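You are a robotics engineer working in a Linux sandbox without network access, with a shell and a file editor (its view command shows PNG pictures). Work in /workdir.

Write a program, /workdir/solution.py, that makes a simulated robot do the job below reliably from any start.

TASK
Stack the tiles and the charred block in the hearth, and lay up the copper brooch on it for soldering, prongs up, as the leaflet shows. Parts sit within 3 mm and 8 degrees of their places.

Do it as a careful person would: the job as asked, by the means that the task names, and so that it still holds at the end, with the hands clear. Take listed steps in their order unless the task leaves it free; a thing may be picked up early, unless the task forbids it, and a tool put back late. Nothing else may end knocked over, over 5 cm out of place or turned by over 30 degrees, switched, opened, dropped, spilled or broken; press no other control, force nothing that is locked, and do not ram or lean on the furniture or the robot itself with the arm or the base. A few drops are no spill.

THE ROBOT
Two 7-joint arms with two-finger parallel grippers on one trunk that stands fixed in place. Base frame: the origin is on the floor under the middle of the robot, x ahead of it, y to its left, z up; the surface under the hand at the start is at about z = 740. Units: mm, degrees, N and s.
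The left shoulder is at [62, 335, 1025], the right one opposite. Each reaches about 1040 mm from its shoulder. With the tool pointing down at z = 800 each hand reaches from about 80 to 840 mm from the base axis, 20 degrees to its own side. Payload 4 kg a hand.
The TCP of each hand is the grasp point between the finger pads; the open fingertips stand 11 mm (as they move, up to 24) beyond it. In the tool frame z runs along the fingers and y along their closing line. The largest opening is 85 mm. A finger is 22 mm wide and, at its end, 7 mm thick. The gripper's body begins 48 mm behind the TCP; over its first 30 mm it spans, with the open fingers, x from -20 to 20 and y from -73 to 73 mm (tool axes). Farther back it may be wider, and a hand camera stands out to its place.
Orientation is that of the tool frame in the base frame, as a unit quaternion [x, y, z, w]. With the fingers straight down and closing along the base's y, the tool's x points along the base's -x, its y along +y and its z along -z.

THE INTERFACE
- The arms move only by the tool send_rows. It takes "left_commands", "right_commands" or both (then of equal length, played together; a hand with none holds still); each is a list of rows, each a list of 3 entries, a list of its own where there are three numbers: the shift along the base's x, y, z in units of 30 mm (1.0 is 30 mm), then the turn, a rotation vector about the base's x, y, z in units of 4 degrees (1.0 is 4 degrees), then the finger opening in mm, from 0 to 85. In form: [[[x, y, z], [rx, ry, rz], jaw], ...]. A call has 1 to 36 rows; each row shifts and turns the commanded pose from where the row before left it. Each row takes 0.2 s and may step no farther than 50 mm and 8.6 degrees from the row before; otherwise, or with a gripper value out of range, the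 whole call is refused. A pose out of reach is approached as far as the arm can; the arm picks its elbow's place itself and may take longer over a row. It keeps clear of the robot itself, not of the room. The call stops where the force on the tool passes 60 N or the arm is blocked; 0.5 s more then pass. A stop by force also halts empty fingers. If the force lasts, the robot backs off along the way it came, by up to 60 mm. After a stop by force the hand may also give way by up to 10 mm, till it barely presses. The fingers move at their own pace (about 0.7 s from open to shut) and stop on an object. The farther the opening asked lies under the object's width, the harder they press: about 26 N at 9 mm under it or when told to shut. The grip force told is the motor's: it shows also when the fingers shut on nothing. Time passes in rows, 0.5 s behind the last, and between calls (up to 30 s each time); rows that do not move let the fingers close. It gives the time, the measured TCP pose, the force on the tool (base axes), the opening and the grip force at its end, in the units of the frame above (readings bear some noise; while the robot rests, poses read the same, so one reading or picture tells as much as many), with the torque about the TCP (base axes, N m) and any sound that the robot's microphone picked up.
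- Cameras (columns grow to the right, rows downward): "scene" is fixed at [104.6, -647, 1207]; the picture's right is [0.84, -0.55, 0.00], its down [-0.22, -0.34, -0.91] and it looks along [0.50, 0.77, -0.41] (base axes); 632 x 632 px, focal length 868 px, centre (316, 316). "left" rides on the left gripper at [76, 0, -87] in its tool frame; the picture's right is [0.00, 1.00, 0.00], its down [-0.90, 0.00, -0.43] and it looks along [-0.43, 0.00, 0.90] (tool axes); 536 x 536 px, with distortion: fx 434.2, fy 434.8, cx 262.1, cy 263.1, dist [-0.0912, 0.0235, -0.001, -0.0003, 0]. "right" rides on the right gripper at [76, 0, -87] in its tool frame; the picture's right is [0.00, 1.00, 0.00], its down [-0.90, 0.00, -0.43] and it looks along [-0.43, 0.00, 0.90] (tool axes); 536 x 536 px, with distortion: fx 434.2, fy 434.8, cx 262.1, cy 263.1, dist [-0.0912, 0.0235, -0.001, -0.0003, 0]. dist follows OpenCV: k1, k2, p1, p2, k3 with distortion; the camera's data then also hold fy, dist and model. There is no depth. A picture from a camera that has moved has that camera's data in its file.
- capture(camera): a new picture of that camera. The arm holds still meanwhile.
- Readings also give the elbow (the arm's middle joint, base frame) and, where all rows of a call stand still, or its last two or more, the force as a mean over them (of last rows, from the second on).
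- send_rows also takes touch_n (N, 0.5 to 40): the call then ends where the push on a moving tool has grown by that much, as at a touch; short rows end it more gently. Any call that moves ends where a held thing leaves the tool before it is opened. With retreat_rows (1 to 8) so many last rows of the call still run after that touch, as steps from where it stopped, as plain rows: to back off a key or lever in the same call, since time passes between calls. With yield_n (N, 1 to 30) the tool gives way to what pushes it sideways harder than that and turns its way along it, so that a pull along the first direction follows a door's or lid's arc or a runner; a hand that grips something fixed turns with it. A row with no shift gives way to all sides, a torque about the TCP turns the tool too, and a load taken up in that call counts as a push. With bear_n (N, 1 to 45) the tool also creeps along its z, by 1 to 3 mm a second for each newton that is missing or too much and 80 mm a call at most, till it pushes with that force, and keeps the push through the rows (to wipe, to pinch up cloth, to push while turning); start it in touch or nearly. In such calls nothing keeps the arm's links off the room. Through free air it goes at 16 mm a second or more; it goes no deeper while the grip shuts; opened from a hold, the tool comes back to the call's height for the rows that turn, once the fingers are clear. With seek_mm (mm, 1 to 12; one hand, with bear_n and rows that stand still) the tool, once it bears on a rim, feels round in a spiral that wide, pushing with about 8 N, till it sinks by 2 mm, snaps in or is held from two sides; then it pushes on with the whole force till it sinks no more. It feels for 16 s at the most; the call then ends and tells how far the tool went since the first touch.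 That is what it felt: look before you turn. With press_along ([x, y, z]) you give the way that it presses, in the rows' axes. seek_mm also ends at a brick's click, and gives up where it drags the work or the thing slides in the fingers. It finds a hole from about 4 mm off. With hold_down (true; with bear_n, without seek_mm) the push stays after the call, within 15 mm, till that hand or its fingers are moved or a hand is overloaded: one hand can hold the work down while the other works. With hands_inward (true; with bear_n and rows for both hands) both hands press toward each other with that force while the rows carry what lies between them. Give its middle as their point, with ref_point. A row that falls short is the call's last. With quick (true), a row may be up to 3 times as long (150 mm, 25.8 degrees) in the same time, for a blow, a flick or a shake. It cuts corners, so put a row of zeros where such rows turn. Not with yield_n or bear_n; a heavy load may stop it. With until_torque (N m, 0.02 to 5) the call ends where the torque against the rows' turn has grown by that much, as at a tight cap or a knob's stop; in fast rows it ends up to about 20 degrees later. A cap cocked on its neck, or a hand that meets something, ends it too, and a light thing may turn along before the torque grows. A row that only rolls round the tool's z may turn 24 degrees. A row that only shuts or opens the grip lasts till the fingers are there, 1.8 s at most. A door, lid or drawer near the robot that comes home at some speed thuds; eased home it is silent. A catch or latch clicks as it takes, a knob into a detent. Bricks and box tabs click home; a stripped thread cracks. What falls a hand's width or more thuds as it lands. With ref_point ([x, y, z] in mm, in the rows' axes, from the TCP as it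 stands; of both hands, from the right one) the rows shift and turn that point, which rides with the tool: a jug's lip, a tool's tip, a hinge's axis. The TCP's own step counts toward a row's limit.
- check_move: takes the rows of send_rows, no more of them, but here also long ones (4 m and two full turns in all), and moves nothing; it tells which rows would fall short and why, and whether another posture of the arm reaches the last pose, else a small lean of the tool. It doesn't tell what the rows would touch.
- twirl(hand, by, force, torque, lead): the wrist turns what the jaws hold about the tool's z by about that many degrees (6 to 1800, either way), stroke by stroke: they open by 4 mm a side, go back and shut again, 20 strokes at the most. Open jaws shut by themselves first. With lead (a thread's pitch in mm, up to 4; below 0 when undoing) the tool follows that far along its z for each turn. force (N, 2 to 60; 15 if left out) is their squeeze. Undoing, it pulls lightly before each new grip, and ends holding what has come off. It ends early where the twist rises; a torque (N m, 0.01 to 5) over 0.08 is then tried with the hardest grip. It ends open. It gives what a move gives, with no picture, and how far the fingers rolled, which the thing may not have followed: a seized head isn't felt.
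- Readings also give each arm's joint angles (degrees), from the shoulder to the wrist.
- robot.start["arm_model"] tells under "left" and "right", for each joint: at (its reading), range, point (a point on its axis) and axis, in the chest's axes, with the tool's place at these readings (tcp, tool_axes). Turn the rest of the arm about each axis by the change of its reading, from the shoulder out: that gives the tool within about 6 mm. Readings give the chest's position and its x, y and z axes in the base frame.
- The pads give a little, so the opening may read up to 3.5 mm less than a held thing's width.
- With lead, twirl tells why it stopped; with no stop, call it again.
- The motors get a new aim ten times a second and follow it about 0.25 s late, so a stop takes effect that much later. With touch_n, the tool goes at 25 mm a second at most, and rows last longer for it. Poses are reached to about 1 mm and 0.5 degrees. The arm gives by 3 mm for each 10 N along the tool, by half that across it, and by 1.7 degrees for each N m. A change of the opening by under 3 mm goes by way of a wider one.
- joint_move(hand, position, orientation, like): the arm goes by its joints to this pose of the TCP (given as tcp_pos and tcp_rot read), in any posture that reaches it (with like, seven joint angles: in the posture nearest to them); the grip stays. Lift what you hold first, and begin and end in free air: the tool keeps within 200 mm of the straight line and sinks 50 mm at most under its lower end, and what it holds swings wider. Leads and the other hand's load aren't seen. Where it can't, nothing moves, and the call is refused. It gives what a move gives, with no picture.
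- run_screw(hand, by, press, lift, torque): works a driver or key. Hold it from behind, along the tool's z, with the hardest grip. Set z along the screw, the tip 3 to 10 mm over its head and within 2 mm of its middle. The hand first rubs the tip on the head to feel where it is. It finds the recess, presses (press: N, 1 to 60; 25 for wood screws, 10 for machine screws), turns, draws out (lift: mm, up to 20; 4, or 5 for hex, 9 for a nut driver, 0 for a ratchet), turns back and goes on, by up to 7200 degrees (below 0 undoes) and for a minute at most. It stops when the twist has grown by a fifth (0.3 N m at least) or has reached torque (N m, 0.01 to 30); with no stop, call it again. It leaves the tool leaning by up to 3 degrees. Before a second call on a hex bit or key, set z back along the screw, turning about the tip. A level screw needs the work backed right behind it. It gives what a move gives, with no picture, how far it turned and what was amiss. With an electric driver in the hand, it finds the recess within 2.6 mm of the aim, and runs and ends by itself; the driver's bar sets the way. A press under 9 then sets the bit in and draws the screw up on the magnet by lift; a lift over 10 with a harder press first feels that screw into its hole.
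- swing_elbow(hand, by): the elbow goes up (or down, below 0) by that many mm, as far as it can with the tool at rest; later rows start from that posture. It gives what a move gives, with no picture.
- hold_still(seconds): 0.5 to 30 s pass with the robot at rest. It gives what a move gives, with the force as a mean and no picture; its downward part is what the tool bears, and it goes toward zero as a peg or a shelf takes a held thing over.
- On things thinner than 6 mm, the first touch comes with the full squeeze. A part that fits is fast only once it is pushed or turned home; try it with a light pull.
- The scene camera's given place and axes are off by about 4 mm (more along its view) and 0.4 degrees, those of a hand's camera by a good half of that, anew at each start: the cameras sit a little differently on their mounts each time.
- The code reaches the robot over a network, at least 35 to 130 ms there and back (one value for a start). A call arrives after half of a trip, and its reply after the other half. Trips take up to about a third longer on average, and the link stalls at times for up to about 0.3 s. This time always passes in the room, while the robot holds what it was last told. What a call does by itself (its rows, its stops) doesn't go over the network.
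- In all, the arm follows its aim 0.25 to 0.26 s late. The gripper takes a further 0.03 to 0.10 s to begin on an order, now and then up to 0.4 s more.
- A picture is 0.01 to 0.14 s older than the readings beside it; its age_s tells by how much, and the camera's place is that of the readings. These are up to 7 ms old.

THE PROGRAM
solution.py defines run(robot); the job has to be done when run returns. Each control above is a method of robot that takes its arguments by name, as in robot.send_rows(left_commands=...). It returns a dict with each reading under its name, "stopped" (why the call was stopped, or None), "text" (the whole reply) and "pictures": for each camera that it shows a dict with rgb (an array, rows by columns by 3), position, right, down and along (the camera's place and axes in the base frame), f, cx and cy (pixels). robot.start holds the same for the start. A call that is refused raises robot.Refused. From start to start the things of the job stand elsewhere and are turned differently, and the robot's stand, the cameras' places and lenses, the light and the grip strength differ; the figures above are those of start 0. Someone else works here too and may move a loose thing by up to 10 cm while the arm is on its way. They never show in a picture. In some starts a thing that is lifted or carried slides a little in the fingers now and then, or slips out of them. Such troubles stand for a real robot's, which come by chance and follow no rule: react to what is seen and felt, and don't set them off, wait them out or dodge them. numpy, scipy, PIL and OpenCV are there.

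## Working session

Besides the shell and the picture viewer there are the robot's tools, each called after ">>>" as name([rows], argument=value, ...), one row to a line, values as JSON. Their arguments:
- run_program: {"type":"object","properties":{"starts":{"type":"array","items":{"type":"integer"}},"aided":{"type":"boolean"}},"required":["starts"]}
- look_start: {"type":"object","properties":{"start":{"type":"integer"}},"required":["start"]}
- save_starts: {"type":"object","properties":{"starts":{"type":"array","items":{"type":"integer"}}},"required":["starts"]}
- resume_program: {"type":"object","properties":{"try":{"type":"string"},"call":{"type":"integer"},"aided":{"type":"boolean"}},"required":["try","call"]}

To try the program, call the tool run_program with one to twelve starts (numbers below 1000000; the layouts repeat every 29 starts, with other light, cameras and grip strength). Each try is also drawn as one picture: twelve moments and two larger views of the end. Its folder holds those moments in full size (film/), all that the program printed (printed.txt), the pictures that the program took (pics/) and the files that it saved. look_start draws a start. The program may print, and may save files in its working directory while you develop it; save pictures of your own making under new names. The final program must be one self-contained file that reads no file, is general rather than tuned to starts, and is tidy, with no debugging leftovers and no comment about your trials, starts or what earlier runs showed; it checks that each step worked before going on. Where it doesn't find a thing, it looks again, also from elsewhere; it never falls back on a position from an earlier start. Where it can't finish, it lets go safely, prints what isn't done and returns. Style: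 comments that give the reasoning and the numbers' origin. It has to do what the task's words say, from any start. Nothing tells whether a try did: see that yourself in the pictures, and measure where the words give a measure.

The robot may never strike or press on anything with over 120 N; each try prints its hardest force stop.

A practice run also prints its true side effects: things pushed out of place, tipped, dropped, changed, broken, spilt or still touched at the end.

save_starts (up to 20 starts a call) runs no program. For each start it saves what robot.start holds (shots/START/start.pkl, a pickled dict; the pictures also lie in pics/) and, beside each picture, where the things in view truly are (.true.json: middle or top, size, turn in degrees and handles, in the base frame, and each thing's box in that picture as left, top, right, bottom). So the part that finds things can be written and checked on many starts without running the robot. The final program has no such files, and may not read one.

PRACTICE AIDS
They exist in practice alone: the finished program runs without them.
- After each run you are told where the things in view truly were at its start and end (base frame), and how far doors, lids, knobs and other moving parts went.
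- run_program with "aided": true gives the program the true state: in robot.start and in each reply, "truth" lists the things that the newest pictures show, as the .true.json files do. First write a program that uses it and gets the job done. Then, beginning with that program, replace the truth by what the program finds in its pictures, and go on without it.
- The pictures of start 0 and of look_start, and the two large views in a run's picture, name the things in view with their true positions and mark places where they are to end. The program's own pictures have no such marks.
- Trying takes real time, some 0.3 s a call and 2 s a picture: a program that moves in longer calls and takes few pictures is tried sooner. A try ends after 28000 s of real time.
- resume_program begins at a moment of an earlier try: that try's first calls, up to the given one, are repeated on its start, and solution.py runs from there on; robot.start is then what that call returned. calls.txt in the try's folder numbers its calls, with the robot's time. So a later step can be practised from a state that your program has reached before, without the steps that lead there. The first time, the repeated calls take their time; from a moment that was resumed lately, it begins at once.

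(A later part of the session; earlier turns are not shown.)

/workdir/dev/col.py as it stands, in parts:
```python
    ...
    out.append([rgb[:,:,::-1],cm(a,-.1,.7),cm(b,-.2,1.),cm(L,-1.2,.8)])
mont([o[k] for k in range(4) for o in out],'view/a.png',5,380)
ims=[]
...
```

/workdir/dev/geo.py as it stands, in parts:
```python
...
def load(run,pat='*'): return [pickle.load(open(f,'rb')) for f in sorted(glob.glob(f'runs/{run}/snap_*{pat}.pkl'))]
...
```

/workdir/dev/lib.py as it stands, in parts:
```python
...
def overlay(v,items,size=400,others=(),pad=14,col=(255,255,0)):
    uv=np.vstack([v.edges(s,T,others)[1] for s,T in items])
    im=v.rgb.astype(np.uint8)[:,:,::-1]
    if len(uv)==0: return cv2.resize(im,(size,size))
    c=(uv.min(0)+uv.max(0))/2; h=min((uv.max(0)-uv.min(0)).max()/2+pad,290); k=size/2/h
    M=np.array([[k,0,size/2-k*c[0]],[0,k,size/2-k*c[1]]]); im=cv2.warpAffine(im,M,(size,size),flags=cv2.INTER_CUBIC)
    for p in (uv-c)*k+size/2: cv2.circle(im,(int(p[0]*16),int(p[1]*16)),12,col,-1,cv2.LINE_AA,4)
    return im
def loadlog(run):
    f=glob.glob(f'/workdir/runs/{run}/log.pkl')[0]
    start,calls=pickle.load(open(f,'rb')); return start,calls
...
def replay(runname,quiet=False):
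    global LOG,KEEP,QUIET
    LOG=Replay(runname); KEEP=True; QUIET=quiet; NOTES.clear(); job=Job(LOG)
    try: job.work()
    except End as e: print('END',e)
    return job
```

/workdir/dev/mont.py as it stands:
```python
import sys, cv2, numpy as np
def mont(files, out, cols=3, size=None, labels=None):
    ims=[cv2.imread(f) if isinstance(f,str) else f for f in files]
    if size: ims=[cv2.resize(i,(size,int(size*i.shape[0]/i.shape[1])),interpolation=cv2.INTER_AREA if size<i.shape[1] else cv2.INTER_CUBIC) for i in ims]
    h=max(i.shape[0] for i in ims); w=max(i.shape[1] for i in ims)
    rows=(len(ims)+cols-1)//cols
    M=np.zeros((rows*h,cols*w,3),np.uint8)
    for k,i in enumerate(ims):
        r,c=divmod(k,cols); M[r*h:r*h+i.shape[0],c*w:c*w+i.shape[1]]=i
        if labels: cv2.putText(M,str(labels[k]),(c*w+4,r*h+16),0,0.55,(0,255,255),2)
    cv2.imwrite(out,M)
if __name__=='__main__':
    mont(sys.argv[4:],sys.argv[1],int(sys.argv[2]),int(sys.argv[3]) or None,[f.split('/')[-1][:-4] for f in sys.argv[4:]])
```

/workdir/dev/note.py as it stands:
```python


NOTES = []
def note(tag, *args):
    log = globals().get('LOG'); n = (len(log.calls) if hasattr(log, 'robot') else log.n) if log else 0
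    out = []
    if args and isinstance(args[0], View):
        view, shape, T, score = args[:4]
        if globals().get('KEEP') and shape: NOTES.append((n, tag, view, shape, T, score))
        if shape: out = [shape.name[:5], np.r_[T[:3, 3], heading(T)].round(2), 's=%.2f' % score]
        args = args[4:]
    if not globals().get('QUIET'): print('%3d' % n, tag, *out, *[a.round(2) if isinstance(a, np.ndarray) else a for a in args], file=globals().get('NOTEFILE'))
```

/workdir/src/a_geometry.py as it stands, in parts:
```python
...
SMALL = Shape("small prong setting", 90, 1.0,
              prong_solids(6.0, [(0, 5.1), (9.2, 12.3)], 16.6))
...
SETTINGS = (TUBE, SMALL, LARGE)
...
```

```bash
cd /workdir && cut -c1-190 runs/008_start0/notes.txt | sed -n 1,150p
```

```text
 19 calib heart [661.48  67.25 739.88  89.9 ] s=0.58
 21 calib heart [660.67  72.39 739.42  90.06] s=0.65
 23 calib heart [662.91  71.97 740.33  89.75] s=0.71
 25 calib heart [658.19  69.68 739.49  90.04] s=0.62
 28 calib heart [659.81  69.15 740.42  89.81] s=0.61
 30 calib heart [660.61  71.62 740.77  89.72] s=0.69
 32 calib heart [661.3   70.48 741.02  89.9 ] s=0.70
 34 calib heart [659.15  70.06 740.77  89.98] s=0.70
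 34 calibrated [  2.32  -0.98   0.28  -0.31  -0.29  -0.1    1.43  -0.98  -0.88  -0.08   0.27   0.13 660.56  70.12 740.5   89.84] [ 1.04 -0.63  0.35  1.42  0.75 -1.13  5.07 12.09 -0.36  0.19 
 -0.45  1.5   5.16 -9.86 -6.95  5.08 -0.15  4.56 -7.95  1.8   0.34  0.24  1.97  3.93 -0.13  0.93 -0.39  0.11 -1.05 -0.96 -0.33  0.57 -0.39 -0.35 -0.27  0.91  0.45  0.5 ]
 36 identify tile [466.04 149.92 740.01 162.93] s=0.86 [('tile', 0.86), ('tile', 0.86)]
 36 PICK tile left [466.04 149.92] 0 0 0
 38 remeasure tile [466.14 149.24 739.93 162.92] s=0.91 [-0.3   0.62 -0.08 -0.01  0.06 -0.01]
 39 at depth [ 0.04 -0.51 -0.35 -0.25  0.02 -0.09]
 40 closed 49.9 23.9 [0.8, 0.5, 1.2]
 41 remeasure tile [465.61 148.79 740.22 162.81] s=0.91 [ 0.03  1.09 -0.28 -0.11  0.36 -0.23]
 41 SEAT tile left
 44 grip tile [ 661.91  102.94  772.49 -179.97] s=0.83 [ 0.01 -0.03 -0.07 -0.06 -0.07 -0.02] 49.9
 44 remeasure heart [660.29  70.   740.13  89.91] s=0.71 [-0.12  0.27 -0.37 -0.    0.02  0.07]
 44 miss [-1.57  0.06 28.37 -0.09  0.19  0.12]
 46 grip tile [660.16 102.6  751.41 179.51] s=0.83 [-0.04 -0.03  0.1  -0.    0.1   0.  ] 49.9
 46 remeasure heart [660.2   69.93 740.26  89.99] s=0.71 [-0.07  0.09  0.13  0.02  0.13  0.09]
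 46 miss [ 0.05  0.35  7.24 -0.24  0.21 -0.49]
 47 lowered [-0.1  -0.44  1.04  0.22  0.09  0.09] [0.0, -0.4, -1.4] stopped in row 15 (left hand): the force
 50 remeasure tile [660.4  103.66 744.05 179.85] s=0.78 [-0.2  -0.73 -0.12 -0.07  0.12 -0.14]
 52 identify tile [531.56 265.46 739.96 103.65] s=0.85 [('tile', 0.85), ('tile', 0.85)]
 52 PICK tile left [531.56 265.46] 180 0 0
 54 remeasure tile [531.77 265.69 740.04 -76.68] s=0.87 [-0.18  0.26  0.08 -0.02  0.04 -0.32]
 55 at depth [ 0.12 -0.05 -0.92  0.09 -0.09 -0.09]
 56 closed 50.0 23.7 [-1.2, 0.6, 0.9]
 57 remeasure tile [532.83 265.86 740.34 -76.71] s=0.84 [-0.05  1.1  -0.16 -0.07  0.37 -0.24]
 57 SEAT tile left
 79 identify tile [573.96 195.87 740.43  71.46] s=0.81 [('tile', 0.81), ('tile', 0.81)]
 79 PICK tile left [573.96 195.87] 0 0 0
 81 remeasure tile [573.12 195.59 740.23  71.38] s=0.82 [-0.53  0.71 -0.2  -0.01  0.05 -0.09]
 82 at depth [ 0.95  0.67 -1.05  0.07  0.3   0.1 ]
 83 closed 49.8 23.5 [0.1, 0.4, 0.0]
 84 remeasure tile [571.38 197.17 740.19  70.81] s=0.83 [ 1.34  1.1  -0.31 -0.2   0.3  -0.51]
 84 SEAT tile left
 87 grip tile [660.21  38.36 773.21  -0.29] s=0.79 [ 0.07 -0.05 -0.16 -0.05 -0.09  0.  ] 49.8
 87 remeasure heart [660.68  70.83 740.32  89.83] s=0.68 [ 0.9  -0.48  0.07 -0.07 -0.02 -0.16]
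 87 miss [-0.35  0.46 28.82  0.18 -0.09 -0.13]
 89 grip tile [661.42  36.35 749.92  -0.39] s=0.77 [ 0.04 -0.08 -0.1  -0.15 -0.13 -0.07] 49.8
 89 remeasure heart [660.25  70.81 740.21  89.71] s=0.68 [-0.02  0.43 -0.11  0.02  0.03 -0.12]
 89 miss [ 1.36 -1.48  5.62 -0.57 -0.34 -0.1 ]
 91 grip tile [660.42  38.75 753.05  -0.43] s=0.77 [-0.02  0.01  0.05 -0.11  0.   -0.01] 49.8
 91 remeasure heart [660.72  71.03 740.31  89.77] s=0.68 [ 0.22 -0.47  0.11  0.02  0.01  0.06]
 91 miss [-0.17  0.68  8.64  0.03 -0.26 -0.2 ]
 92 lowered [-0.32 -0.26  0.33  0.25  0.2   0.26] [-0.5, 0.0, -0.6] stopped in row 16 (left hand): the force
 95 remeasure tile [659.42  37.45 744.37   0.18] s=0.76 [-1.16 -0.6  -0.05  0.03 -0.14  0.41]
 97 identify block [671.88 407.71 740.69  89.98] s=0.85 [('block', 0.85), ('block', 0.85)]
 97 PICK block left [671.88 407.71] 0 0 0
 99 remeasure block [671.4  407.46 740.81  89.92] s=0.80 [-0.25  0.48  0.12 -0.02 -0.03 -0.07]
100 at depth [-1.24  1.05  1.07  0.23  0.22  0.12]
101 closed 58.3 23.8 [-0.1, -0.4, 1.3]
102 remeasure block [669.51 407.64 740.97  89.68] s=0.84 [-0.89  1.2   0.47 -0.13  0.04 -0.16]
102 SEAT block left
104 grip block [660.97  71.04 789.79  89.73] s=0.79 [-0.02 -0.02  0.04 -0.12 -0.03  0.  ] 58.3
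104 remeasure heart [659.78  71.14 740.06  89.88] s=0.60 [ 0.11  0.95 -0.25  0.05 -0.01  0.11]
104 miss [-0.24 -1.16 30.73  0.11  0.1  -0.15]
106 grip block [659.72  71.71 769.24  90.22] s=0.72 [-0.04 -0.03  0.03 -0.14 -0.   -0.  ] 58.3
106 remeasure heart [660.14  70.82 740.06  89.82] s=0.63 [-0.32 -0.36 -0.01 -0.01 -0.05 -0.05]
106 miss [ 0.84  0.44 10.18 -0.04  0.13  0.4 ]
108 grip block [660.35  69.75 771.8   89.72] s=0.76 [-0.11 -0.01 -0.   -0.08 -0.    0.01] 58.3
108 remeasure heart [660.19  70.84 740.08  89.8 ] s=0.63 [ 0.02 -0.05  0.03  0.02 -0.05 -0.02]
108 miss [-1.12 -0.13 12.71 -0.23  0.21 -0.07]
110 grip block [659.83  71.05 768.49  89.68] s=0.72 [ 0.15 -0.03 -0.   -0.08  0.01 -0.01] 58.3
110 remeasure heart [660.06  70.75 739.96  89.81] s=0.59 [-0.09  0.13 -0.13  0.05 -0.04  0.02]
110 miss [ 0.28  0.29  9.53  0.1   0.04 -0.14]
111 lowered [-0.07 -0.97  4.23  0.02 -0.04  0.02] [-0.1, -1.7, -1.9] stopped in row 13 (left hand): the force
113 grip block [660.88  71.1  766.82  89.81] s=0.70 [-0.02 -0.01 -0.01 -0.04 -0.01  0.  ] 58.3
113 remeasure heart [660.06  70.91 739.91  89.75] s=0.61 [ 0.16 -0.   -0.05  0.05 -0.04 -0.06]
113 miss [ 0.2  -0.74  7.91 -0.19 -0.12  0.05]
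114 lowered [ 0.2  -0.65  6.91 -0.19 -0.12  0.05] [-0.5, -0.4, -0.4] stopped in row 4 (left hand): the force 
116 grip block [660.12  71.08 769.67  89.8 ] s=0.73 [ 0.   -0.    0.   -0.03  0.01 -0.01] 58.3
116 remeasure heart [659.99  70.69 739.89  89.83] s=0.60 [-0.22  0.07 -0.02  0.04  0.    0.07]
116 miss [ 0.4  -0.03 10.78 -0.23 -0.15 -0.02]
117 lowered [ 0.08  0.45  1.69  0.01  0.09 -0.02] [0.2, -0.2, -0.1] stopped in row 20 (left hand): the force
120 remeasure block [659.92  70.98 759.59  89.8 ] s=0.78 [ 0.29  0.13  0.7  -0.27 -0.21 -0.03]
122 identify back  [501.45 -55.09 740.17  42.09] s=0.80 [('back ', 0.8), ('back ', 0.79)]
122 PICK back plate left [501.45 -55.09] 0 0 0
125 remeasure back  [501.53 -54.32 740.23  42.09] s=0.78 [ 0.57  0.51  0.06 -0.04 -0.02  0.01]
126 at depth [ 0.63  0.91 -0.2  -0.01  0.05 -0.15]
127 closed 21.2 22.1 [0.0, -0.6, 0.1]
128 remeasure back  [500.55 -52.77 740.47  41.86] s=0.80 [ 0.81  1.09 -0.03 -0.25 -0.15 -0.27]
128 SEAT back plate left
130 grip back  [660.46  69.93 812.48  89.69] s=0.78 [ 0.01 -0.    0.01 -0.07 -0.01 -0.01] 21.2
130 remeasure block [660.04  71.21 759.5   89.85] s=0.73 [ 0.24 -0.12 -0.09  0.02  0.05  0.05]
130 miss [-1.12 -0.48 29.99  0.15 -0.14 -0.16]
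132 grip back  [660.67  72.27 794.45  90.15] s=0.79 [-0.02  0.01  0.02 -0.01  0.03  0.01] 21.2
132 remeasure block [660.1   71.07 759.89  89.73] s=0.81 [-0.14 -0.07  0.39 -0.01 -0.04 -0.12]
132 miss [ 1.34 -0.61 11.55 -0.23  0.2   0.42]
134 grip back  [659.6   70.68 793.09  89.63] s=0.79 [-0.01 -0.    0.01  0.   -0.02 -0.  ] 21.2
134 remeasure block [659.93  70.48 760.14  89.82] s=0.79 [-0.59  0.18  0.26 -0.01 -0.09  0.09]
134 miss [ 0.38  0.28  9.95  0.14  0.02 -0.19]
135 lowered [ 0.39 -0.07  0.25  0.22  0.1  -0.19] [-0.7, 0.2, 0.5] stopped in row 20 (left hand): the force
138 remeasure back  [660.16  70.32 783.17  89.63] s=0.79 [-0.03 -0.27  0.03 -0.17  0.2  -0.19]
140 identify tube  [539.04  46.19 740.5   -0.  ] s=0.84 [('tube ', 0.84), ('small', 0.33), ('small', 0.27), ('large', 0.17), ('large', 0.19)]
140 identify tube  [499.51  69.06 740.48   0.  ] s=0.83 [('tube ', 0.83), ('small', 0.25), ('small', 0.24), ('large', 0.12), ('large', 0.14)]
140 PICK tube setting left [539.04  46.19] 90 0 0
142 remeasure tube  [538.64  46.12 740.51  90.  ] s=0.81 [-0.06  0.4   0.01 -0.   -0.   -0.  ]
143 at depth [ 0.54 -0.5   0.08 -0.04  0.18  0.03]
144 closed 12.9 24.4 [1.2, 0.9, 0.9]
145 remeasure tube  [538.11  46.35 740.52  89.98] s=0.65 [ 0.68  1.09  0.02 -0.11 -0.   -0.  ]
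145 SEAT tube setting left
147 grip tube  [631.66  59.41 811.77 112.15] s=0.59 [ 0.02 -0.1  -0.1   0.01  0.44  0.  ] 12.9
147 remeasure back  [660.3   70.12 783.45  89.62] s=0.78 [-0.2  -0.14  0.27 -0.04 -0.04 -0.02]
147 miss [ 0.87 -0.6  26.49  0.    0.26  0.04]
149 grip tube  [631.51  58.21 792.44 112.05] s=0.59 [ 0.03  0.03  0.04  0.03  0.01 -0.  ] 12.9
149 remeasure back  [660.23  70.12 783.57  89.6 ] s=0.79 [-0.    0.07  0.13  0.   -0.   -0.01]
149 miss [-0.22  0.04  7.04  0.04  0.25 -0.05]
150 lowered [-0.76 -0.59 -0.06 -0.09 -0.39  0.52] [0.6, 0.0, -0.1] stopped in row 16 (left hand): the force
153 remeasure tube  [631.85  57.55 785.38 112.1 ] s=0.77 [-0.96  0.01 -0.02  0.07 -0.   -0.  ]
153 PICK tube setting left [499.51  69.06] 105 0 0
156 remeasure tube  [499.28  69.14 740.5  105.  ] s=0.82 [ 0.13  0.2   0.01 -0.   -0.01 -0.  ]
157 at depth [ 0.07  0.19 -1.14  0.15  0.41  0.03]
158 closed 12.9 20.3 [0.3, -0.3, -0.1]
159 remeasure tube  [497.94  68.72 740.53 104.96] s=0.67 [ 0.48  1.23  0.03 -0.09 -0.05 -0.  ]
159 SEAT tube setting left
161 grip tube  [689.19  83.03 812.49 111.81] s=0.58 [-0.07 -0.13  0.15 -0.09 -0.12 -0.  ] 12.9
161 remeasure back  [660.22  70.14 783.19  90.98] s=0.80 [ 0.02  0.01 -0.39 -0.04  0.05  1.38]
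161 miss [ 0.26 -0.88 27.11  0.07 -0.43 -1.67]
163 grip tube  [688.84  82.85 792.82 113.37] s=0.60 [-0.07 -0.07  0.05 -0.09  0.21 -0.  ] 12.9
163 remeasure back  [660.09  70.28 783.25  91.  ] s=0.79 [ 0.15  0.13  0.06  0.05 -0.01  0.02]
163 miss [ 0.06 -0.43  7.41 -0.43  0.19 -0.13]
165 grip tube  [688.76  81.69 792.54 113.88] s=0.60 [-0.07  0.01  0.05 -0.08  0.17 -0.  ] 12.9
165 remeasure back  [660.33  70.02 783.08  91.01] s=0.79 [-0.27 -0.24 -0.17  0.01 -0.01  0.02]
165 miss [-0.64  0.23  7.3   0.05  0.24  0.36]
167 grip tube  [689.1   82.66 791.   113.37] s=0.58 [-0.05 -0.01 -0.01 -0.07  0.04 -0.  ] 12.9
167 remeasure back  [660.32  70.1  783.33  91.  ] s=0.80 [ 0.08  0.01  0.25  0.03 -0.01 -0.01]
167 miss [ 0.04 -0.44  5.52  0.03  0.25 -0.13]
169 grip tube  [688.32  81.68 794.83 113.36] s=0.62 [ 0.   -0.04 -0.02 -0.02  0.25  0.  ] 12.9
169 remeasure back  [660.22  69.99 783.26  91.03] s=0.79 [-0.11  0.1  -0.07 -0.   -0.    0.02]
169 miss [-0.5   0.52  9.44 -0.05  0.53 -0.17]
171 lowered [-0.19  0.03  0.03 -0.12 -0.2  -0.17] [0.1, 0.0, -0.2] stopped in row 14 (left hand): the force
174 remeasure tube  [688.98  81.89 785.35 113.53] s=0.75 [-0.56 -0.12 -0.05 -0.    0.04  0.  ]
176 identify small [ 591.25 -146.9   740.47   12.84] s=0.60 [('tube ', 0.47), ('small', 0.6), ('small', 0.6), ('large', 0.21), ('large', 0.25)]
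176 identify tube  [ 510.43 -155.47  740.5    -0.  ] s=0.55 [('tube ', 0.55), ('small', 0.54), ('small', 0.39), ('large', 0.18), ('large', 0.16)]
176 identify tube  [ 628.21 -201.83  740.51   -0.  ] s=0.88 [('tube ', 0.88), ('small', 0.29), ('small', 0.28), ('large', 0.15), ('large', 0.15)]
176 identify tube  [ 576.08 -187.62  740.48    0.  ] s=0.91 [('tube ', 0.91), ('small', 0.34), ('small', 0.33), ('large', 0.18), ('large', 0.16)]
176 PICK tube setting left [ 510.43 -155.47] 90 0 0
178 remeasure tube  [ 506.34 -155.31  740.5    90.  ] s=0.32 [ 0.16  4.09 -0.    0.    0.    0.  ]
179 at depth [ 0.48  0.32 -0.41  0.23 -0.16 -0.15]
180 closed 16.8 25.3 [-1.2, -0.6, 0.1]
201 identify small [ 591.96 -147.18  740.47   12.27] s=0.46 [('tube ', 0.4), ('small', 0.46), ('small', 0.46), ('large', 0.17), ('large', 0.15)]
201 identify tube  [ 666.84 -159.24  740.49    0.  ] s=0.57 [('tube ', 0.57), ('small', 0.55), ('small', 0.55), ('large', 0.12), ('large', 0.15)]
201 identify tube  [ 576.83 -187.95  740.48    0.  ] s=0.85 [('tube ', 0.85), ('small', 0.28), ('small', 0.25), ('large', 0.18), ('large', 0.2)]
201 PICK tube setting right [ 666.84 -159.24] 345 0 0
203 remeasure tube  [ 666.15 -158.57  740.49  -15.  ] s=0.56 [-0.83  0.47 -0.   -0.    0.    0.  ]
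204 at depth [-0.42 -0.6  -0.5  -0.16 -0.56 -0.35]
```

View /workdir/runs/008_start0/film.png

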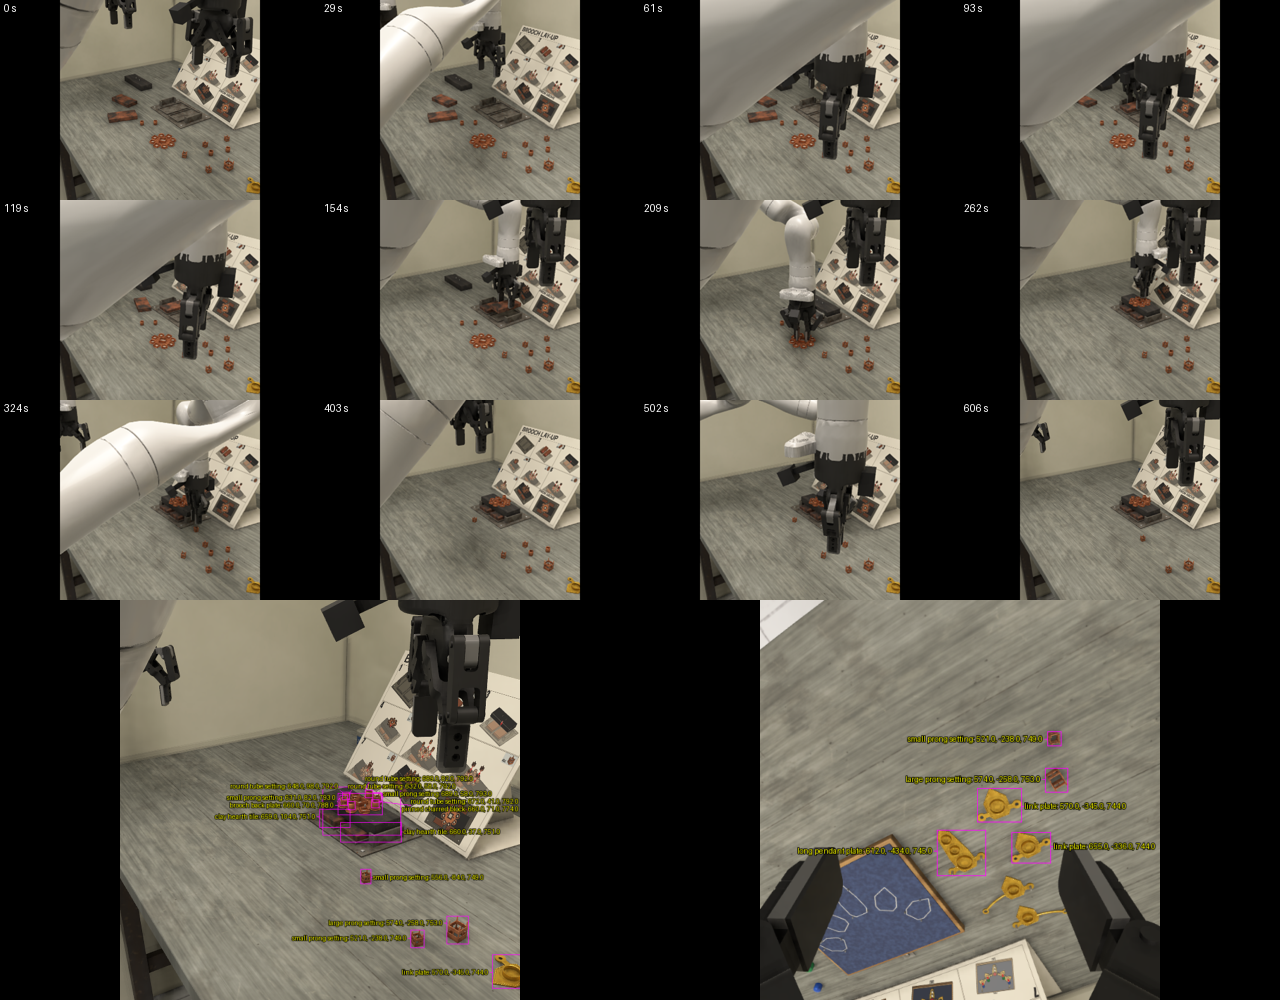

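```bash
cd /workdir && cat > /tmp/t.py <<'EOF'
exec(open('/workdir/dev/lib.py').read())
start,calls=loadlog('008_start0')
def rd(d,h):
    T=np.eye(4); T[:3,:3]=Rotation.from_quat(d[h+'_tcp_rot']).as_matrix(); T[:3,3]=d[h+'_tcp_pos']; return T
cmd={h:rd(start,h) for h in('left','right')}
for n,(name,kw,d) in enumerate(calls):
    if name!='send_rows': continue
    h='left' if 'left_commands' in kw else 'right'; rows=kw[h+'_commands']; tot=np.zeros(3)
    for s,r,j in rows:
        cmd[h][:3,3]+=np.array(s)*30; cmd[h][:3,:3]=Rotation.from_rotvec(np.array(r)*4,degrees=True).as_matrix()@cmd[h][:3,:3]; tot+=np.array(s)*30
    M=rd(d,h)
    if d['stopped']: cmd[h]=M.copy()
    if 84<n<175: print(n+1,h[0],len(rows),'T' if 'touch_n' in kw else ' ','move',tot.round(1),'err',(M[:3,3]-cmd[h][:3,3]).round(1),Rotation.from_matrix(M[:3,:3]@cmd[h][:3,:3].T).as_rotvec(degrees=True).round(1),'STOP' if d['stopped'] else '',d['t'])
print(calls[57][2]['text']); print(calls[46][2]['text'][:400])
EOF
python /tmp/t.py
```

```text
86 l 1 T move [-0.2  1.2 -4.1] err [-1.6  2.4  2.1] [0.4 0.3 0.3]  154.3
88 l 8 T move [  0.4  -0.4 -22.3] err [-0.4  1.2  1.2] [-0.1  0.1  0.1]  156.6
90 l 1 T move [-1.2  1.2  2.4] err [-0.5  2.2  2.1] [ 0.1 -0.1  0. ]  157.5
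92 l 18 T move [  0.3  -0.7 -10.1] err [0. 0. 0.] [0. 0. 0.] STOP 161.4
93 l 2   move [0. 0. 0.] err [0.  0.  0.2] [0. 0. 0.]  162.5
94 l 4   move [ 0.   0.  26.8] err [-0.1  0.   0.1] [-0.1 -0.   0. ]  163.9
96 l 16   move [ -5.4 352.5  65.9] err [-0.2  0.2 -0.2] [-0.2 -0.2  0. ]  168.3
98 l 7   move [ 17.9  18.7 -63.8] err [ 0.4 -1.   0.4] [ 0.2 -0.2  0. ]  170.7
100 l 19 T move [ -1.3   0.8 -35.9] err [-0.7  0.2 -0.7] [ 0.  -0.4 -0.1]  175.2
101 l 2   move [0. 0. 0.] err [-0.5  0.3 -0.2] [-0.1 -0.5 -0.1]  176.3
103 l 16   move [  -8.7 -336.5   49.8] err [ 0.3 -0.1 -1. ] [-0.1 -0.3 -0.2]  180.3
105 l 7 T move [ -1.2   0.1 -20.7] err [-0.4  0.9 -1.1] [-0.1 -0.1  0.2]  182.4
107 l 1 T move [ 0.5 -0.9  1.3] err [-0.3  0.   0.3] [-0.3 -0.2  0.1]  183.3
109 l 1 T move [-0.   1.  -2.7] err [-0.6  0.2 -0.5] [-0.3 -0.  -0. ]  184.2
111 l 20 T move [  0.2  -0.3 -11. ] err [0. 0. 0.] [0. 0. 0.] STOP 187.4
112 l 2   move [0.  0.  3.5] err [-0.2  0.1  0.3] [ 0.1 -0.1 -0. ]  188.4
114 l 17 T move [-0.7 -0.1 -9.4] err [0. 0. 0.] [0. 0. 0.] STOP 189.8
115 l 2   move [0.  0.  3.5] err [-0.6  0.3  0.1] [ 0.  0. -0.]  190.8
117 l 22 T move [  0.   -0.3 -12.3] err [0. 0. 0.] [0. 0. 0.] STOP 195.4
118 l 2   move [0. 0. 0.] err [0.  0.  0.1] [0. 0. 0.]  196.6
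119 l 6   move [ 0.   0.  41.5] err [ 0.2 -0.2  0. ] [-0.1 -0.1  0. ]  198.3
121 l 10   move [-158.9 -119.8  -24. ] err [-0.4 -0.1 -0. ] [ 0.1 -0.   0.2]  201.2
123 l 6   move [  0.1  -6.7 -16.9] err [-0.1  0.7 -0.7] [ 0.1 -0.   0. ]  204.7
124 l 1 T move [ 0.  -0.5 -2.7] err [-0.1  0.2 -0. ] [ 0.3 -0.   0. ]  205.4
126 l 9 T move [ -0.    0.4 -16.8] err [-1.2  0.5  0.2] [0.3 0.  0.2]  207.9
127 l 2   move [0. 0. 0.] err [-0.9  0.9  0.4] [0.1 0.2 0.1]  209.1
129 l 11   move [160.3 124.1  74.1] err [-0.8 -0.4 -1.1] [-0.1  0.4  0. ]  212.0
131 l 7 T move [ -0.5   1.3 -19.5] err [-0.3  0.9 -0.2] [-0.1  0.2  0.3]  214.2
133 l 1 T move [-0.5 -1.4 -1.1] err [-0.5  0.3 -0.2] [-0.1  0.2  0.2]  215.1
135 l 21 T move [  0.2  -0.3 -11.4] err [0. 0. 0.] [0. 0. 0.] STOP 219.8
136 l 2   move [0. 0. 0.] err [0.  0.  0.1] [ 0.3 -0.3 -0.1]  220.7
137 l 4   move [ 0.  0. 22.] err [ 0.4 -0.4  0.3] [ 0.3 -0.3 -0.1]  222.0
139 l 7   move [-121.   -17.3  -29.6] err [ 0.1 -0.4  0.8] [ 0.4 -0.4 -0.2]  224.8
141 l 2   move [ -1.4  -5.8 -13.5] err [-0.5 -0.1  0.1] [ 0.2 -0.3 -0.1]  227.0
143 l 10 T move [  0.5  -0.3 -19.2] err [-0.  -0.7  0.1] [ 0.  -0.3 -0.1]  229.6
144 l 2   move [0. 0. 0.] err [-0.  -0.8  0.4] [ 0.  -0.3 -0.1]  230.8
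146 l 7   move [93.4 12.7 72.5] err [-0.1 -0.2 -1.1] [ 0.2 -0.2 -0.1]  232.8
148 l 7 T move [ -0.   -1.1 -20. ] err [-0.4 -0.4 -0.6] [ 0.  -0.3 -0.2]  235.1
150 l 16 T move [ 0.   0.1 -8.5] err [0. 0. 0.] [0. 0. 0.] STOP 239.2
151 l 2   move [0. 0. 0.] err [0. 0. 0.] [0. 0. 0.]  240.3
152 l 4   move [ 0.  0. 26.] err [-0.6  0.  -0.3] [ 0. -0.  0.]  241.7
154 l 7   move [-133.3   11.6  -41.5] err [-0.9 -0.1  0.6] [-0.   0.  -0.1]  244.4
155 l 3 T move [  0.2   0.3 -10.1] err [-0.3 -0.1 -0.8] [ 0.   0.1 -0.2]  245.5
157 l 10 T move [ -0.6   0.  -18.2] err [-0.5 -0.2  0.4] [-0.3 -0.1 -0.2]  248.3
158 l 2   move [0. 0. 0.] err [-0.6 -0.5  0.6] [-0.3 -0.1 -0.2]  249.5
160 l 11   move [190.9  13.2  73.2] err [-0.   0.7 -1.3] [ 0.   0.2 -0.5]  252.3
162 l 7 T move [ -0.7  -0.3 -20.6] err [-0.5  0.8 -0.3] [ 0.  -0.3 -0.6]  254.4
164 l 1 T move [-0.1 -0.2 -0.9] err [-0.2  0.1  0.7] [ 0.  -0.1 -0.2]  255.4
166 l 1 T move [ 0.   0.6 -0.8] err [ 0.2  0.7 -0.5] [-0.3 -0.1 -0.3]  256.3
168 l 1 T move [-0.3 -0.3  2.5] err [-0.3 -0.   1. ] [-0.5 -0.1 -0.5]  257.2
170 l 2 T move [ 0.5  0.4 -2.9] err [-0.3  0.8  0.4] [-0.3 -0.2 -0.1]  258.3
171 l 14 T move [ 0.1 -0.8 -7.4] err [0. 0. 0.] [0. 0. 0.] STOP 261.6
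172 l 2   move [0. 0. 0.] err [-0.1  0.  -0.1] [0. 0. 0.]  262.6
173 l 4   move [ 0.  0. 26.] err [0.2 0.2 0.1] [ 0.  0. -0.]  263.9
175 l 11   move [ -97.  -223.   -39.3] err [-0.7 -0.1  0.4] [ 0.4  0.3 -0.1]  267.8
t: 108.9
left_tcp_pos: [580.1, 179.6, 807.4]
left_tcp_rot: [0.844, 0.537, 0.0, -0.001]
left_contact_force: [0.6, -0.9, -0.2]
left_ft_torque: [0.08, -0.08, 0.02]
left_width: 40.5
left_grip_force: 0.0
left_joint angles: [28.9, 46.8, 22.5, 84.9, -20.4, 52.4, -65.2]
left_elbow: [334.2, 187.7, 1309.7]
right_tcp_pos: [369.0, -351.1, 958.5]
right_tcp_rot: [0.425, 0.905, -0.002, 0.002]
right_contact_force: [0.0, -0.1, -1.1]
right_ft_torque: [0.01, -0.02, 0.01]
right_width: 85.2
right_grip_force: 0.1
right_joint angles: [-60.6, 50.7, -104.1, 115.7, 49.2, 84.2, 71.7]
right_elbow: [207.3, -615.4, 1293.4]
left joints allow a turn about the tool's z of: [300.0, -140.0]
chest position: [-0.0, -0.2, 1024.8]
chest axes: [[1.0, -0.0001, 0.0002], [0.0001, 1.0, 0.0001], [-0.0002, -0.0001, 1.0]]
stopped in row 9 (left hand): the held thing left the tool; the commanded pose is now the measured one
t: 92.9
left_tcp_pos: [659.4, 103.9, 773.7]
left_tcp_rot: [1.0, 0.003, -0.003, 0.006]
left_contact_force: [0.0, -0.4, -1.4]
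left_ft_torque: [0.01, 0.0, -0.03]
left_width: 49.9
left_grip_force: 23.7
left_joint angles: [23.1, 60.2, 7.0, 58.6, -7.8, 61.8, -16.2]
left_elbow: [399.1, 192.7, 1231.3]
right_tcp_pos: [369.2, -350.8, 958.5]
right_tcp_rot: [0.425, 0.905, -0.002, 0.002]
right_contact_force: [
```

```bash
cd /workdir && python - <<'EOF'
import pickle,numpy as np
np.set_printoptions(suppress=True,precision=2,linewidth=220)
L=pickle.load(open('runs/006_start0/log.pkl','rb'))
P=np.array([l[2] for l in L]); D=np.array([l[1] for l in L]); tags=[l[0] for l in L]
E=P-P[0]-np.cumsum(D,0)
for t in dict.fromkeys(tags):
    k=[i for i,x in enumerate(tags) if x==t]
    print(t); 
    for a in range(3): print('  ','xyz'[a],' '.join('%4.1f'%v for v in E[k,a]))
EOF
sed -n 151,420p runs/008_start0/notes.txt | grep -E "miss|lowered|SEAT|SET|PICK|closed" | cut -c1-110 | head -90
```

```text
zero
   x  0.0  0.0  0.0  0.0  0.0  0.0  0.0  0.0  0.0  0.0  0.0  0.0  0.0  0.0  0.0  0.0  0.0  0.0  0.0  0.0
   y  0.0 -0.1  0.0 -0.1  0.0  0.0 -0.1  0.0  0.0 -0.1  0.0  0.0  0.0  0.0 -0.1  0.0  0.0 -0.1  0.0  0.0
   z  0.0  0.2  0.1  0.1  0.1  0.1  0.1  0.1  0.1  0.1  0.1  0.1  0.1  0.1  0.1  0.1  0.1  0.1  0.1  0.1
hold
   x  0.0  0.0  0.0  0.0  0.0  0.0
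   y  0.0  0.0 -0.1  0.0  0.0  0.0
   z  0.1  0.1  0.1  0.1  0.1  0.1
z.5
   x  0.0  0.0  0.0  0.0  0.0  1.0  1.5  1.6  1.6  1.6  1.7  1.6  1.6  1.7  1.6  1.6  1.7  1.6  1.6  1.6
   y  0.0 -0.1  0.0  0.0 -0.3 -0.9  0.0  0.2  0.2  0.1  0.2  0.1  0.1  0.2  0.1  0.1  0.2  0.1  0.2  0.2
   z -0.4  0.1 -0.4  0.1  0.7  0.1  0.7  0.2 -0.3  0.3 -0.2  0.3 -0.2  0.3 -0.2  0.3 -0.2  0.3 -0.2  0.3
z2
   x  1.5  1.4  1.5  1.4  1.4  1.3  1.5  0.9  1.0  1.0  0.8  0.7  0.8  0.9  0.9  0.7  0.8  1.4  1.3  1.1
   y  0.1 -0.1 -0.3 -0.2 -0.1 -0.3 -0.2  0.0 -0.2 -0.2 -0.1 -0.5 -0.1 -0.3 -0.3 -0.4 -0.3  0.2  0.2  0.0
   z  0.5  0.1  0.7  0.1  0.4  0.1  0.2  0.4  0.8  0.5  0.7  0.7  0.0  0.4 -0.2  0.5 -0.1  0.1 -0.2 -0.2
z2n4
   x  0.6  0.9  0.8  0.8  1.4  1.6  0.8  1.3  1.4  1.2  1.0  1.2  0.8  0.7  0.7  0.7  0.6  0.9  1.0  0.8
   y -0.7 -0.7 -0.8 -0.6 -0.1  0.1 -0.4 -0.2 -0.3 -0.3 -0.3 -0.3 -0.2 -0.3 -0.1 -0.2  0.0 -0.3 -0.1 -0.1
   z  0.8  0.6  0.4  0.7 -0.3 -0.1  0.0  0.2  0.2  0.3 -0.3  0.4 -0.4 -0.3 -0.1 -0.3  0.2  0.8  0.9  0.8
z2pad
   x  0.8  1.0  1.0  1.0  0.8  0.9  0.8  0.9  0.9  1.1  0.9  0.9  1.1  1.0  0.7  1.1  1.2  0.9  1.0  1.0
   y  0.1 -0.4 -0.3 -0.3 -0.1 -0.2 -0.2 -0.2  0.0 -0.2  0.0  0.0  0.1  0.0 -0.2  0.0 -0.1 -0.1  0.0 -0.1
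   z  0.7  0.5  0.4  0.5  0.3  0.4  0.3  0.3  0.1 -0.1  0.1  0.2 -0.1  0.3  0.2  0.1  0.1 -0.1 -0.1  0.1
z2touch
   x  1.2  1.0  1.2  1.0  1.3  1.3  1.3  1.3  1.2  1.1  1.1  1.2  1.2  1.2  1.1  1.3  1.3  1.1  1.0  1.2
   y  0.2  0.0  0.0  0.0 -0.1 -0.1  0.0  0.0 -0.1 -0.1  0.1 -0.1  0.1  0.2  0.2  0.1 -0.3 -0.1  0.1  0.2
   z  0.2  0.0  0.6  0.0  0.4 -0.6  0.2 -0.3  0.1 -0.2  0.5  0.1  0.0 -0.1 -0.4 -0.6  0.0 -0.1  0.2  0.2
z-.3
   x  1.1  1.2  1.1  1.2  1.2  1.0  1.1  1.1  1.0  1.1  1.1  1.2  1.2  1.2  1.2  1.2  1.2  1.2  1.0  1.0
   y  0.2  0.1  0.1  0.1  0.1 -0.1 -0.1 -0.1  0.4  0.4  0.4  0.1  0.1  0.1  0.0  0.0  0.0  0.0  0.1  0.1
   z  0.4  0.1  0.1  0.5  0.8 -0.0  0.3  0.7 -0.1  0.3  0.6 -0.2  0.1  0.4 -0.2 -0.0  0.4  0.7 -0.1  0.3
x.2
   x  0.8  0.6  0.4  1.2  1.0  0.8  0.6  0.4  0.2  1.2  1.0  0.8  0.6  0.4  0.2  0.4  0.6  0.8  1.0  1.2  1.4  1.6  1.2  1.4  1.6  1.8  0.6  0.8  1.0  1.2
   y  0.1  0.1  0.1 -0.4 -0.4 -0.4 -0.3 -0.4 -0.4  0.1  0.0  0.0  0.0  0.0  0.0  0.0  0.0  0.0  0.0  0.0  0.0  0.0 -0.4 -0.2 -0.2 -0.3 -0.5 -0.4 -0.3 -0.3
   z  0.3  0.3  0.3  0.4  0.3  0.4  0.4  0.4  0.4  0.3  0.5  0.5  0.5  0.5  0.5  0.5  0.5  0.5  0.5  0.5  0.5  0.5  0.7  0.2  0.2  0.3  0.2  0.1 -0.0  0.1
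zero8
   x  1.2  1.2  1.2  1.2  1.2  1.2  1.2  1.2  1.2  1.2
   y -0.4 -0.4 -0.3 -0.4 -0.3 -0.3 -0.3 -0.3 -0.3 -0.3
   z  0.1  0.1  0.1  0.1  0.1  0.1  0.1  0.1  0.1  0.1
205 closed 11.8 18.7 [0.4, -0.1, 0.2]
206 SET DOWN [626. -64.]
210 lowered [-0.71 -0.49  0.52 -0.04  0.   -0.  ] [0.1, 0.4, 1.0] stopped in row 12 (right hand): the forc
212 PICK tube setting left [625.19 -64.29] 30 0 0
218 closed 11.9 21.9 [0.3, 0.5, 0.7]
219 SEAT tube setting left
221 miss [-0.99 -1.72 27.33  0.21 -1.43  0.02]
223 miss [ 0.27  0.45  5.89 -0.16  2.07  0.13]
225 miss [-0.17  0.4   7.88  0.28  1.62  0.19]
227 miss [-0.14 -0.5   6.23  0.1   0.53 -0.29]
229 miss [0.65 0.16 7.96 0.37 0.14 0.25]
231 lowered [0.34 0.52 3.26 0.37 0.14 0.25] [0.4, -0.9, 0.7] stopped in row 9 (left hand): the force 
233 miss [0.26 0.49 6.57 0.42 0.27 0.31]
235 miss [-0.73 -0.2   7.1  -0.07 -1.22 -0.21]
237 miss [ 0.46  0.68  8.92 -0.35  2.25  0.23]
239 miss [ 0.07 -1.13  6.2   0.14 -1.91 -0.26]
241 miss [-0.28  0.48  8.8   0.09  1.44  0.29]
243 lowered [ 0.59 -0.25  3.15 -0.11 -0.16  0.18] [0.1, -0.5, 0.3] stopped in row 9 (left hand): the force 
245 miss [ 0.16 -0.31  7.01 -0.01  0.75  0.23]
247 miss [ 0.19 -0.51  7.52  0.05 -0.34 -0.31]
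249 miss [-0.13  0.38  6.9   0.08 -0.54  0.24]
251 miss [0.29 0.   7.56 0.53 0.91 0.24]
252 lowered [-0.1   0.49  2.89 -0.29  0.26 -0.24] [-0.5, -0.6, 1.3] stopped in row 12 (left hand): the force
254 miss [ 0.17  0.47  7.27 -0.29 -0.13 -0.31]
256 miss [-0.87  0.01  6.63 -0.24 -0.82 -0.3 ]
258 miss [0.69 0.38 8.42 0.61 0.86 0.19]
260 miss [ 0.43  0.2   6.84 -0.22 -0.17  0.23]
262 miss [-1.06 -0.48  7.1  -0.26 -1.94  0.21]
264 lowered [ 0.4  -0.4   2.93  0.23 -0.17 -0.31] [-0.1, 0.4, -0.5] stopped in row 13 (left hand): the force
265 SET DOWN [546.  64.]
269 lowered [ 0.65  0.7  -1.07 -0.03  0.08 -0.09] [0.0, 0.8, 0.8] stopped in row 14 (left hand): the force
294 PICK tube setting left [ 575.68 -186.52] 90 5 0
298 closed 12.8 23.0 [1.2, -1.2, 0.0]
299 SET DOWN [626. -64.]
303 lowered [-0.78 -0.48  0.06 -0.33  0.09 -0.17] [-0.6, 0.4, 0.9] stopped in row 14 (left hand): the force
305 PICK tube setting left [626.48 -64.78] 0 0 0
310 closed 12.7 20.6 [-0.1, -0.5, -0.6]
311 SEAT tube setting left
313 miss [ 1.22  0.63 27.78  0.11 -0.68 -0.18]
315 miss [-1.23  0.32  6.24 -0.39  0.37 -0.03]
317 miss [-0.26 -0.4   7.27  0.37  0.56 -0.04]
319 miss [ 0.19  0.04  7.63 -0.12  0.16 -0.  ]
320 lowered [-0.09  0.11 -1.26  0.15 -0.24 -0.01] [-0.3, -0.3, 0.0] stopped in row 17 (left hand): the force
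327 PICK tube setting right [ 627.75 -200.73] 345 0 0
332 closed 12.8 20.7 [-0.2, 0.6, -0.3]
333 SET DOWN [626. -64.]
337 lowered [0.65 0.13 0.11 0.12 0.17 0.06] [-0.6, -0.3, -0.5] stopped in row 14 (right hand): the forc
339 PICK tube setting left [626.67 -64.04] 30 0 0
345 closed 12.6 20.7 [-0.3, -0.2, 0.3]
346 SEAT tube setting left
348 miss [-1.17 -1.58 28.33  0.04  0.1   0.2 ]
350 miss [ 0.66 -0.19  5.64 -0.07  0.1   0.18]
352 miss [ 0.21  0.5   8.33 -0.34  0.31 -0.33]
354 miss [ 0.1   0.2   5.88 -0.12 -0.01  0.16]
355 lowered [ 0.13 -0.66 -0.43 -0.12 -0.01  0.16] [0.1, 0.3, -0.5] stopped in row 14 (left hand): the force
358 PICK small prong setting left [547.35  65.8 ] 0 0 0
363 closed 12.1 20.3 [-0.4, 0.1, -0.1]
364 SEAT small prong setting left
366 miss [ 1.23 -1.3  28.31  0.08 -0.46  0.49]
368 miss [-1.01 -0.39  7.16 -0.57  0.27  0.66]
370 miss [ 0.89  0.62  7.43  0.03 -0.84 -0.28]
372 miss [-0.71 -0.28  7.18  0.09  0.36  0.35]
374 miss [ 0.6  -0.27  7.12 -0.06 -0.34 -0.16]
376 lowered [ 0.64 -0.5  -1.39  0.01  0.17 -0.16] [0.3, -0.2, -0.4] stopped in row 18 (left hand): the force
379 PICK small prong setting left [ 590.71 -145.89] 0 0 0
384 closed 11.8 21.2 [0.8, -0.5, -0.3]
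385 SEAT small prong setting left
387 miss [ 0.46  0.51 28.12 -0.11 -0.64 -0.14]
389 miss [ 0.4  -0.4   6.16  0.02  0.29  0.24]
391 miss [-0.33  0.64  7.51 -0.02  0.11 -0.49]
393 miss [ 0.45 -0.55  6.13 -0.03  0.17  0.28]
395 miss [ 0.06  0.6   8.29 -0.05 -0.52  0.03]
397 lowered [-0.05  0.37 -1.1   0.11 -0.07 -0.39] [-0.9, -0.7, 0.2] stopped in row 15 (left hand): the force
400 PICK small prong setting left [ 505.2  -152.58] 0 0 0
405 closed 11.9 22.3 [-0.3, 0.0, 0.0]
406 SEAT small prong setting left
```

```bash
cd /workdir && cat > /tmp/t.py <<'EOF'
exec(open('/workdir/dev/lib.py').read())
start,calls=loadlog('008_start0')
def rd(d,h):
    T=np.eye(4); T[:3,:3]=Rotation.from_quat(d[h+'_tcp_rot']).as_matrix(); T[:3,3]=d[h+'_tcp_pos']; return T
cmd={h:rd(start,h) for h in('left','right')}; prev={h:np.zeros(6) for h in cmd}; rec=[]
for n,(name,kw,d) in enumerate(calls):
    if name!='send_rows': continue
    h='left' if 'left_commands' in kw else 'right'; rows=kw[h+'_commands']; tot=np.zeros(6)
    for s,r,j in rows:
        cmd[h][:3,3]+=np.array(s)*30; cmd[h][:3,:3]=Rotation.from_rotvec(np.array(r)*4,degrees=True).as_matrix()@cmd[h][:3,:3]; tot+=np.r_[np.array(s)*30,np.array(r)*4]
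    M=rd(d,h)
    if d['stopped']: cmd[h]=M.copy(); prev[h]=np.zeros(6); continue
    e=np.r_[M[:3,3]-cmd[h][:3,3],Rotation.from_matrix(M[:3,:3]@cmd[h][:3,:3].T).as_rotvec(degrees=True)]
    rec.append((tot,prev[h],e,len(rows),n)); prev[h]=e
S=np.array([r[0] for r in rec]);E0=np.array([r[1] for r in rec]);E1=np.array([r[2] for r in rec]);N=np.array([r[3] for r in rec])
L=norm(S[:,:3],axis=1); lat=norm(S[:,:2],axis=1)
for name,k in(('tiny',(L>.3)&(L<5)&(abs(E0).max(1)>0)),('down20',(L>8)&(lat<3)&(S[:,2]<0)),('big',lat>20)):
    print(name,k.sum(),'sd',E1[k].std(0),'mean',E1[k].mean(0))
    for a in range(6):
        X=np.c_[E0[k,a],np.clip(S[k,a],-1.5,1.5),np.ones(k.sum())]; c=np.linalg.lstsq(X,E1[k,a],rcond=None)[0]; print('   ',a,c,(E1[k,a]-X@c).std().round(2))
EOF
python /tmp/t.py
```

```text
tiny 41 sd [0.57 0.78 0.72 0.25 0.22 0.25] mean [-0.46  0.03  0.15 -0.02 -0.03 -0.01]
    0 [ 0.7   0.21 -0.15] 0.36
    1 [0.81 0.46 0.04] 0.38
    2 [0.62 0.01 0.08] 0.6
    3 [ 0.64 -0.01  0.  ] 0.2
    4 [ 0.59 -0.03 -0.01] 0.16
    5 [ 0.66  0.2  -0.  ] 0.19
down20 35 sd [0.68 1.15 1.1  0.23 0.25 0.27] mean [-0.7   0.28  0.02 -0.04  0.02  0.  ]
    0 [ 0.6   0.26 -0.29] 0.46
    1 [0.83 0.43 0.05] 0.58
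    2 [ 0.71 -0.02  0.01] 0.74
    3 [ 0.51 -0.03 -0.07] 0.19
    4 [ 0.71  0.06 -0.03] 0.2
    5 [ 0.56 -0.13  0.03] 0.21
big 97 sd [0.8  1.5  1.11 0.22 0.21 0.22] mean [-0.85  0.64  0.25 -0.    0.03 -0.06]
    0 [ 0.6   0.03 -0.39] 0.65
    1 [0.86 0.14 0.1 ] 0.91
    2 [ 0.83 -0.06 -0.06] 0.73
    3 [ 0.36  0.08 -0.  ] 0.2
    4 [ 0.31 -0.05  0.03] 0.2
    5 [ 0.59 -0.01 -0.04] 0.18
```

```bash
cd /workdir && cat > /tmp/t2.py <<'EOF'
exec(open('/workdir/dev/lib.py').read())
job=replay('008_start0',True)
pickle.dump([(n,tag,v.rgb.astype(np.uint8),s.name,T,sc) for n,tag,v,s,T,sc in NOTES[:0]],open('/tmp/x.pkl','wb'))
ims=[];lab=[]
for n,tag,v,s,T,sc in NOTES:
    if (tag=='identify' and s is SMALL) or (n in(147,366,368,378) and s in SETTINGS):
        raw=overlay(v,[(s,T)],330,col=(0,0,0)) if 0 else None
        ims.append(overlay(v,[(s,T)],330)); lab.append(f'{n} {tag} {sc:.2f}')
mont(ims[:12],'view/a.png',4,None,lab)
EOF
python /tmp/t2.py
```

```text
Looking again, since the left hand was stopped on its way: stopped in row 9 (left hand): the held thing left the tool; the commanded pose is now the measured one.
Looking again, since the fingers shut to 16.8 mm on the tube setting.
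Looking again, since the tube setting did not go into its seat.
Looking again, since the left hand was stopped on its way: stopped in row 14 (left hand): the held thing left the tool; the commanded pose is now the measured one.
```

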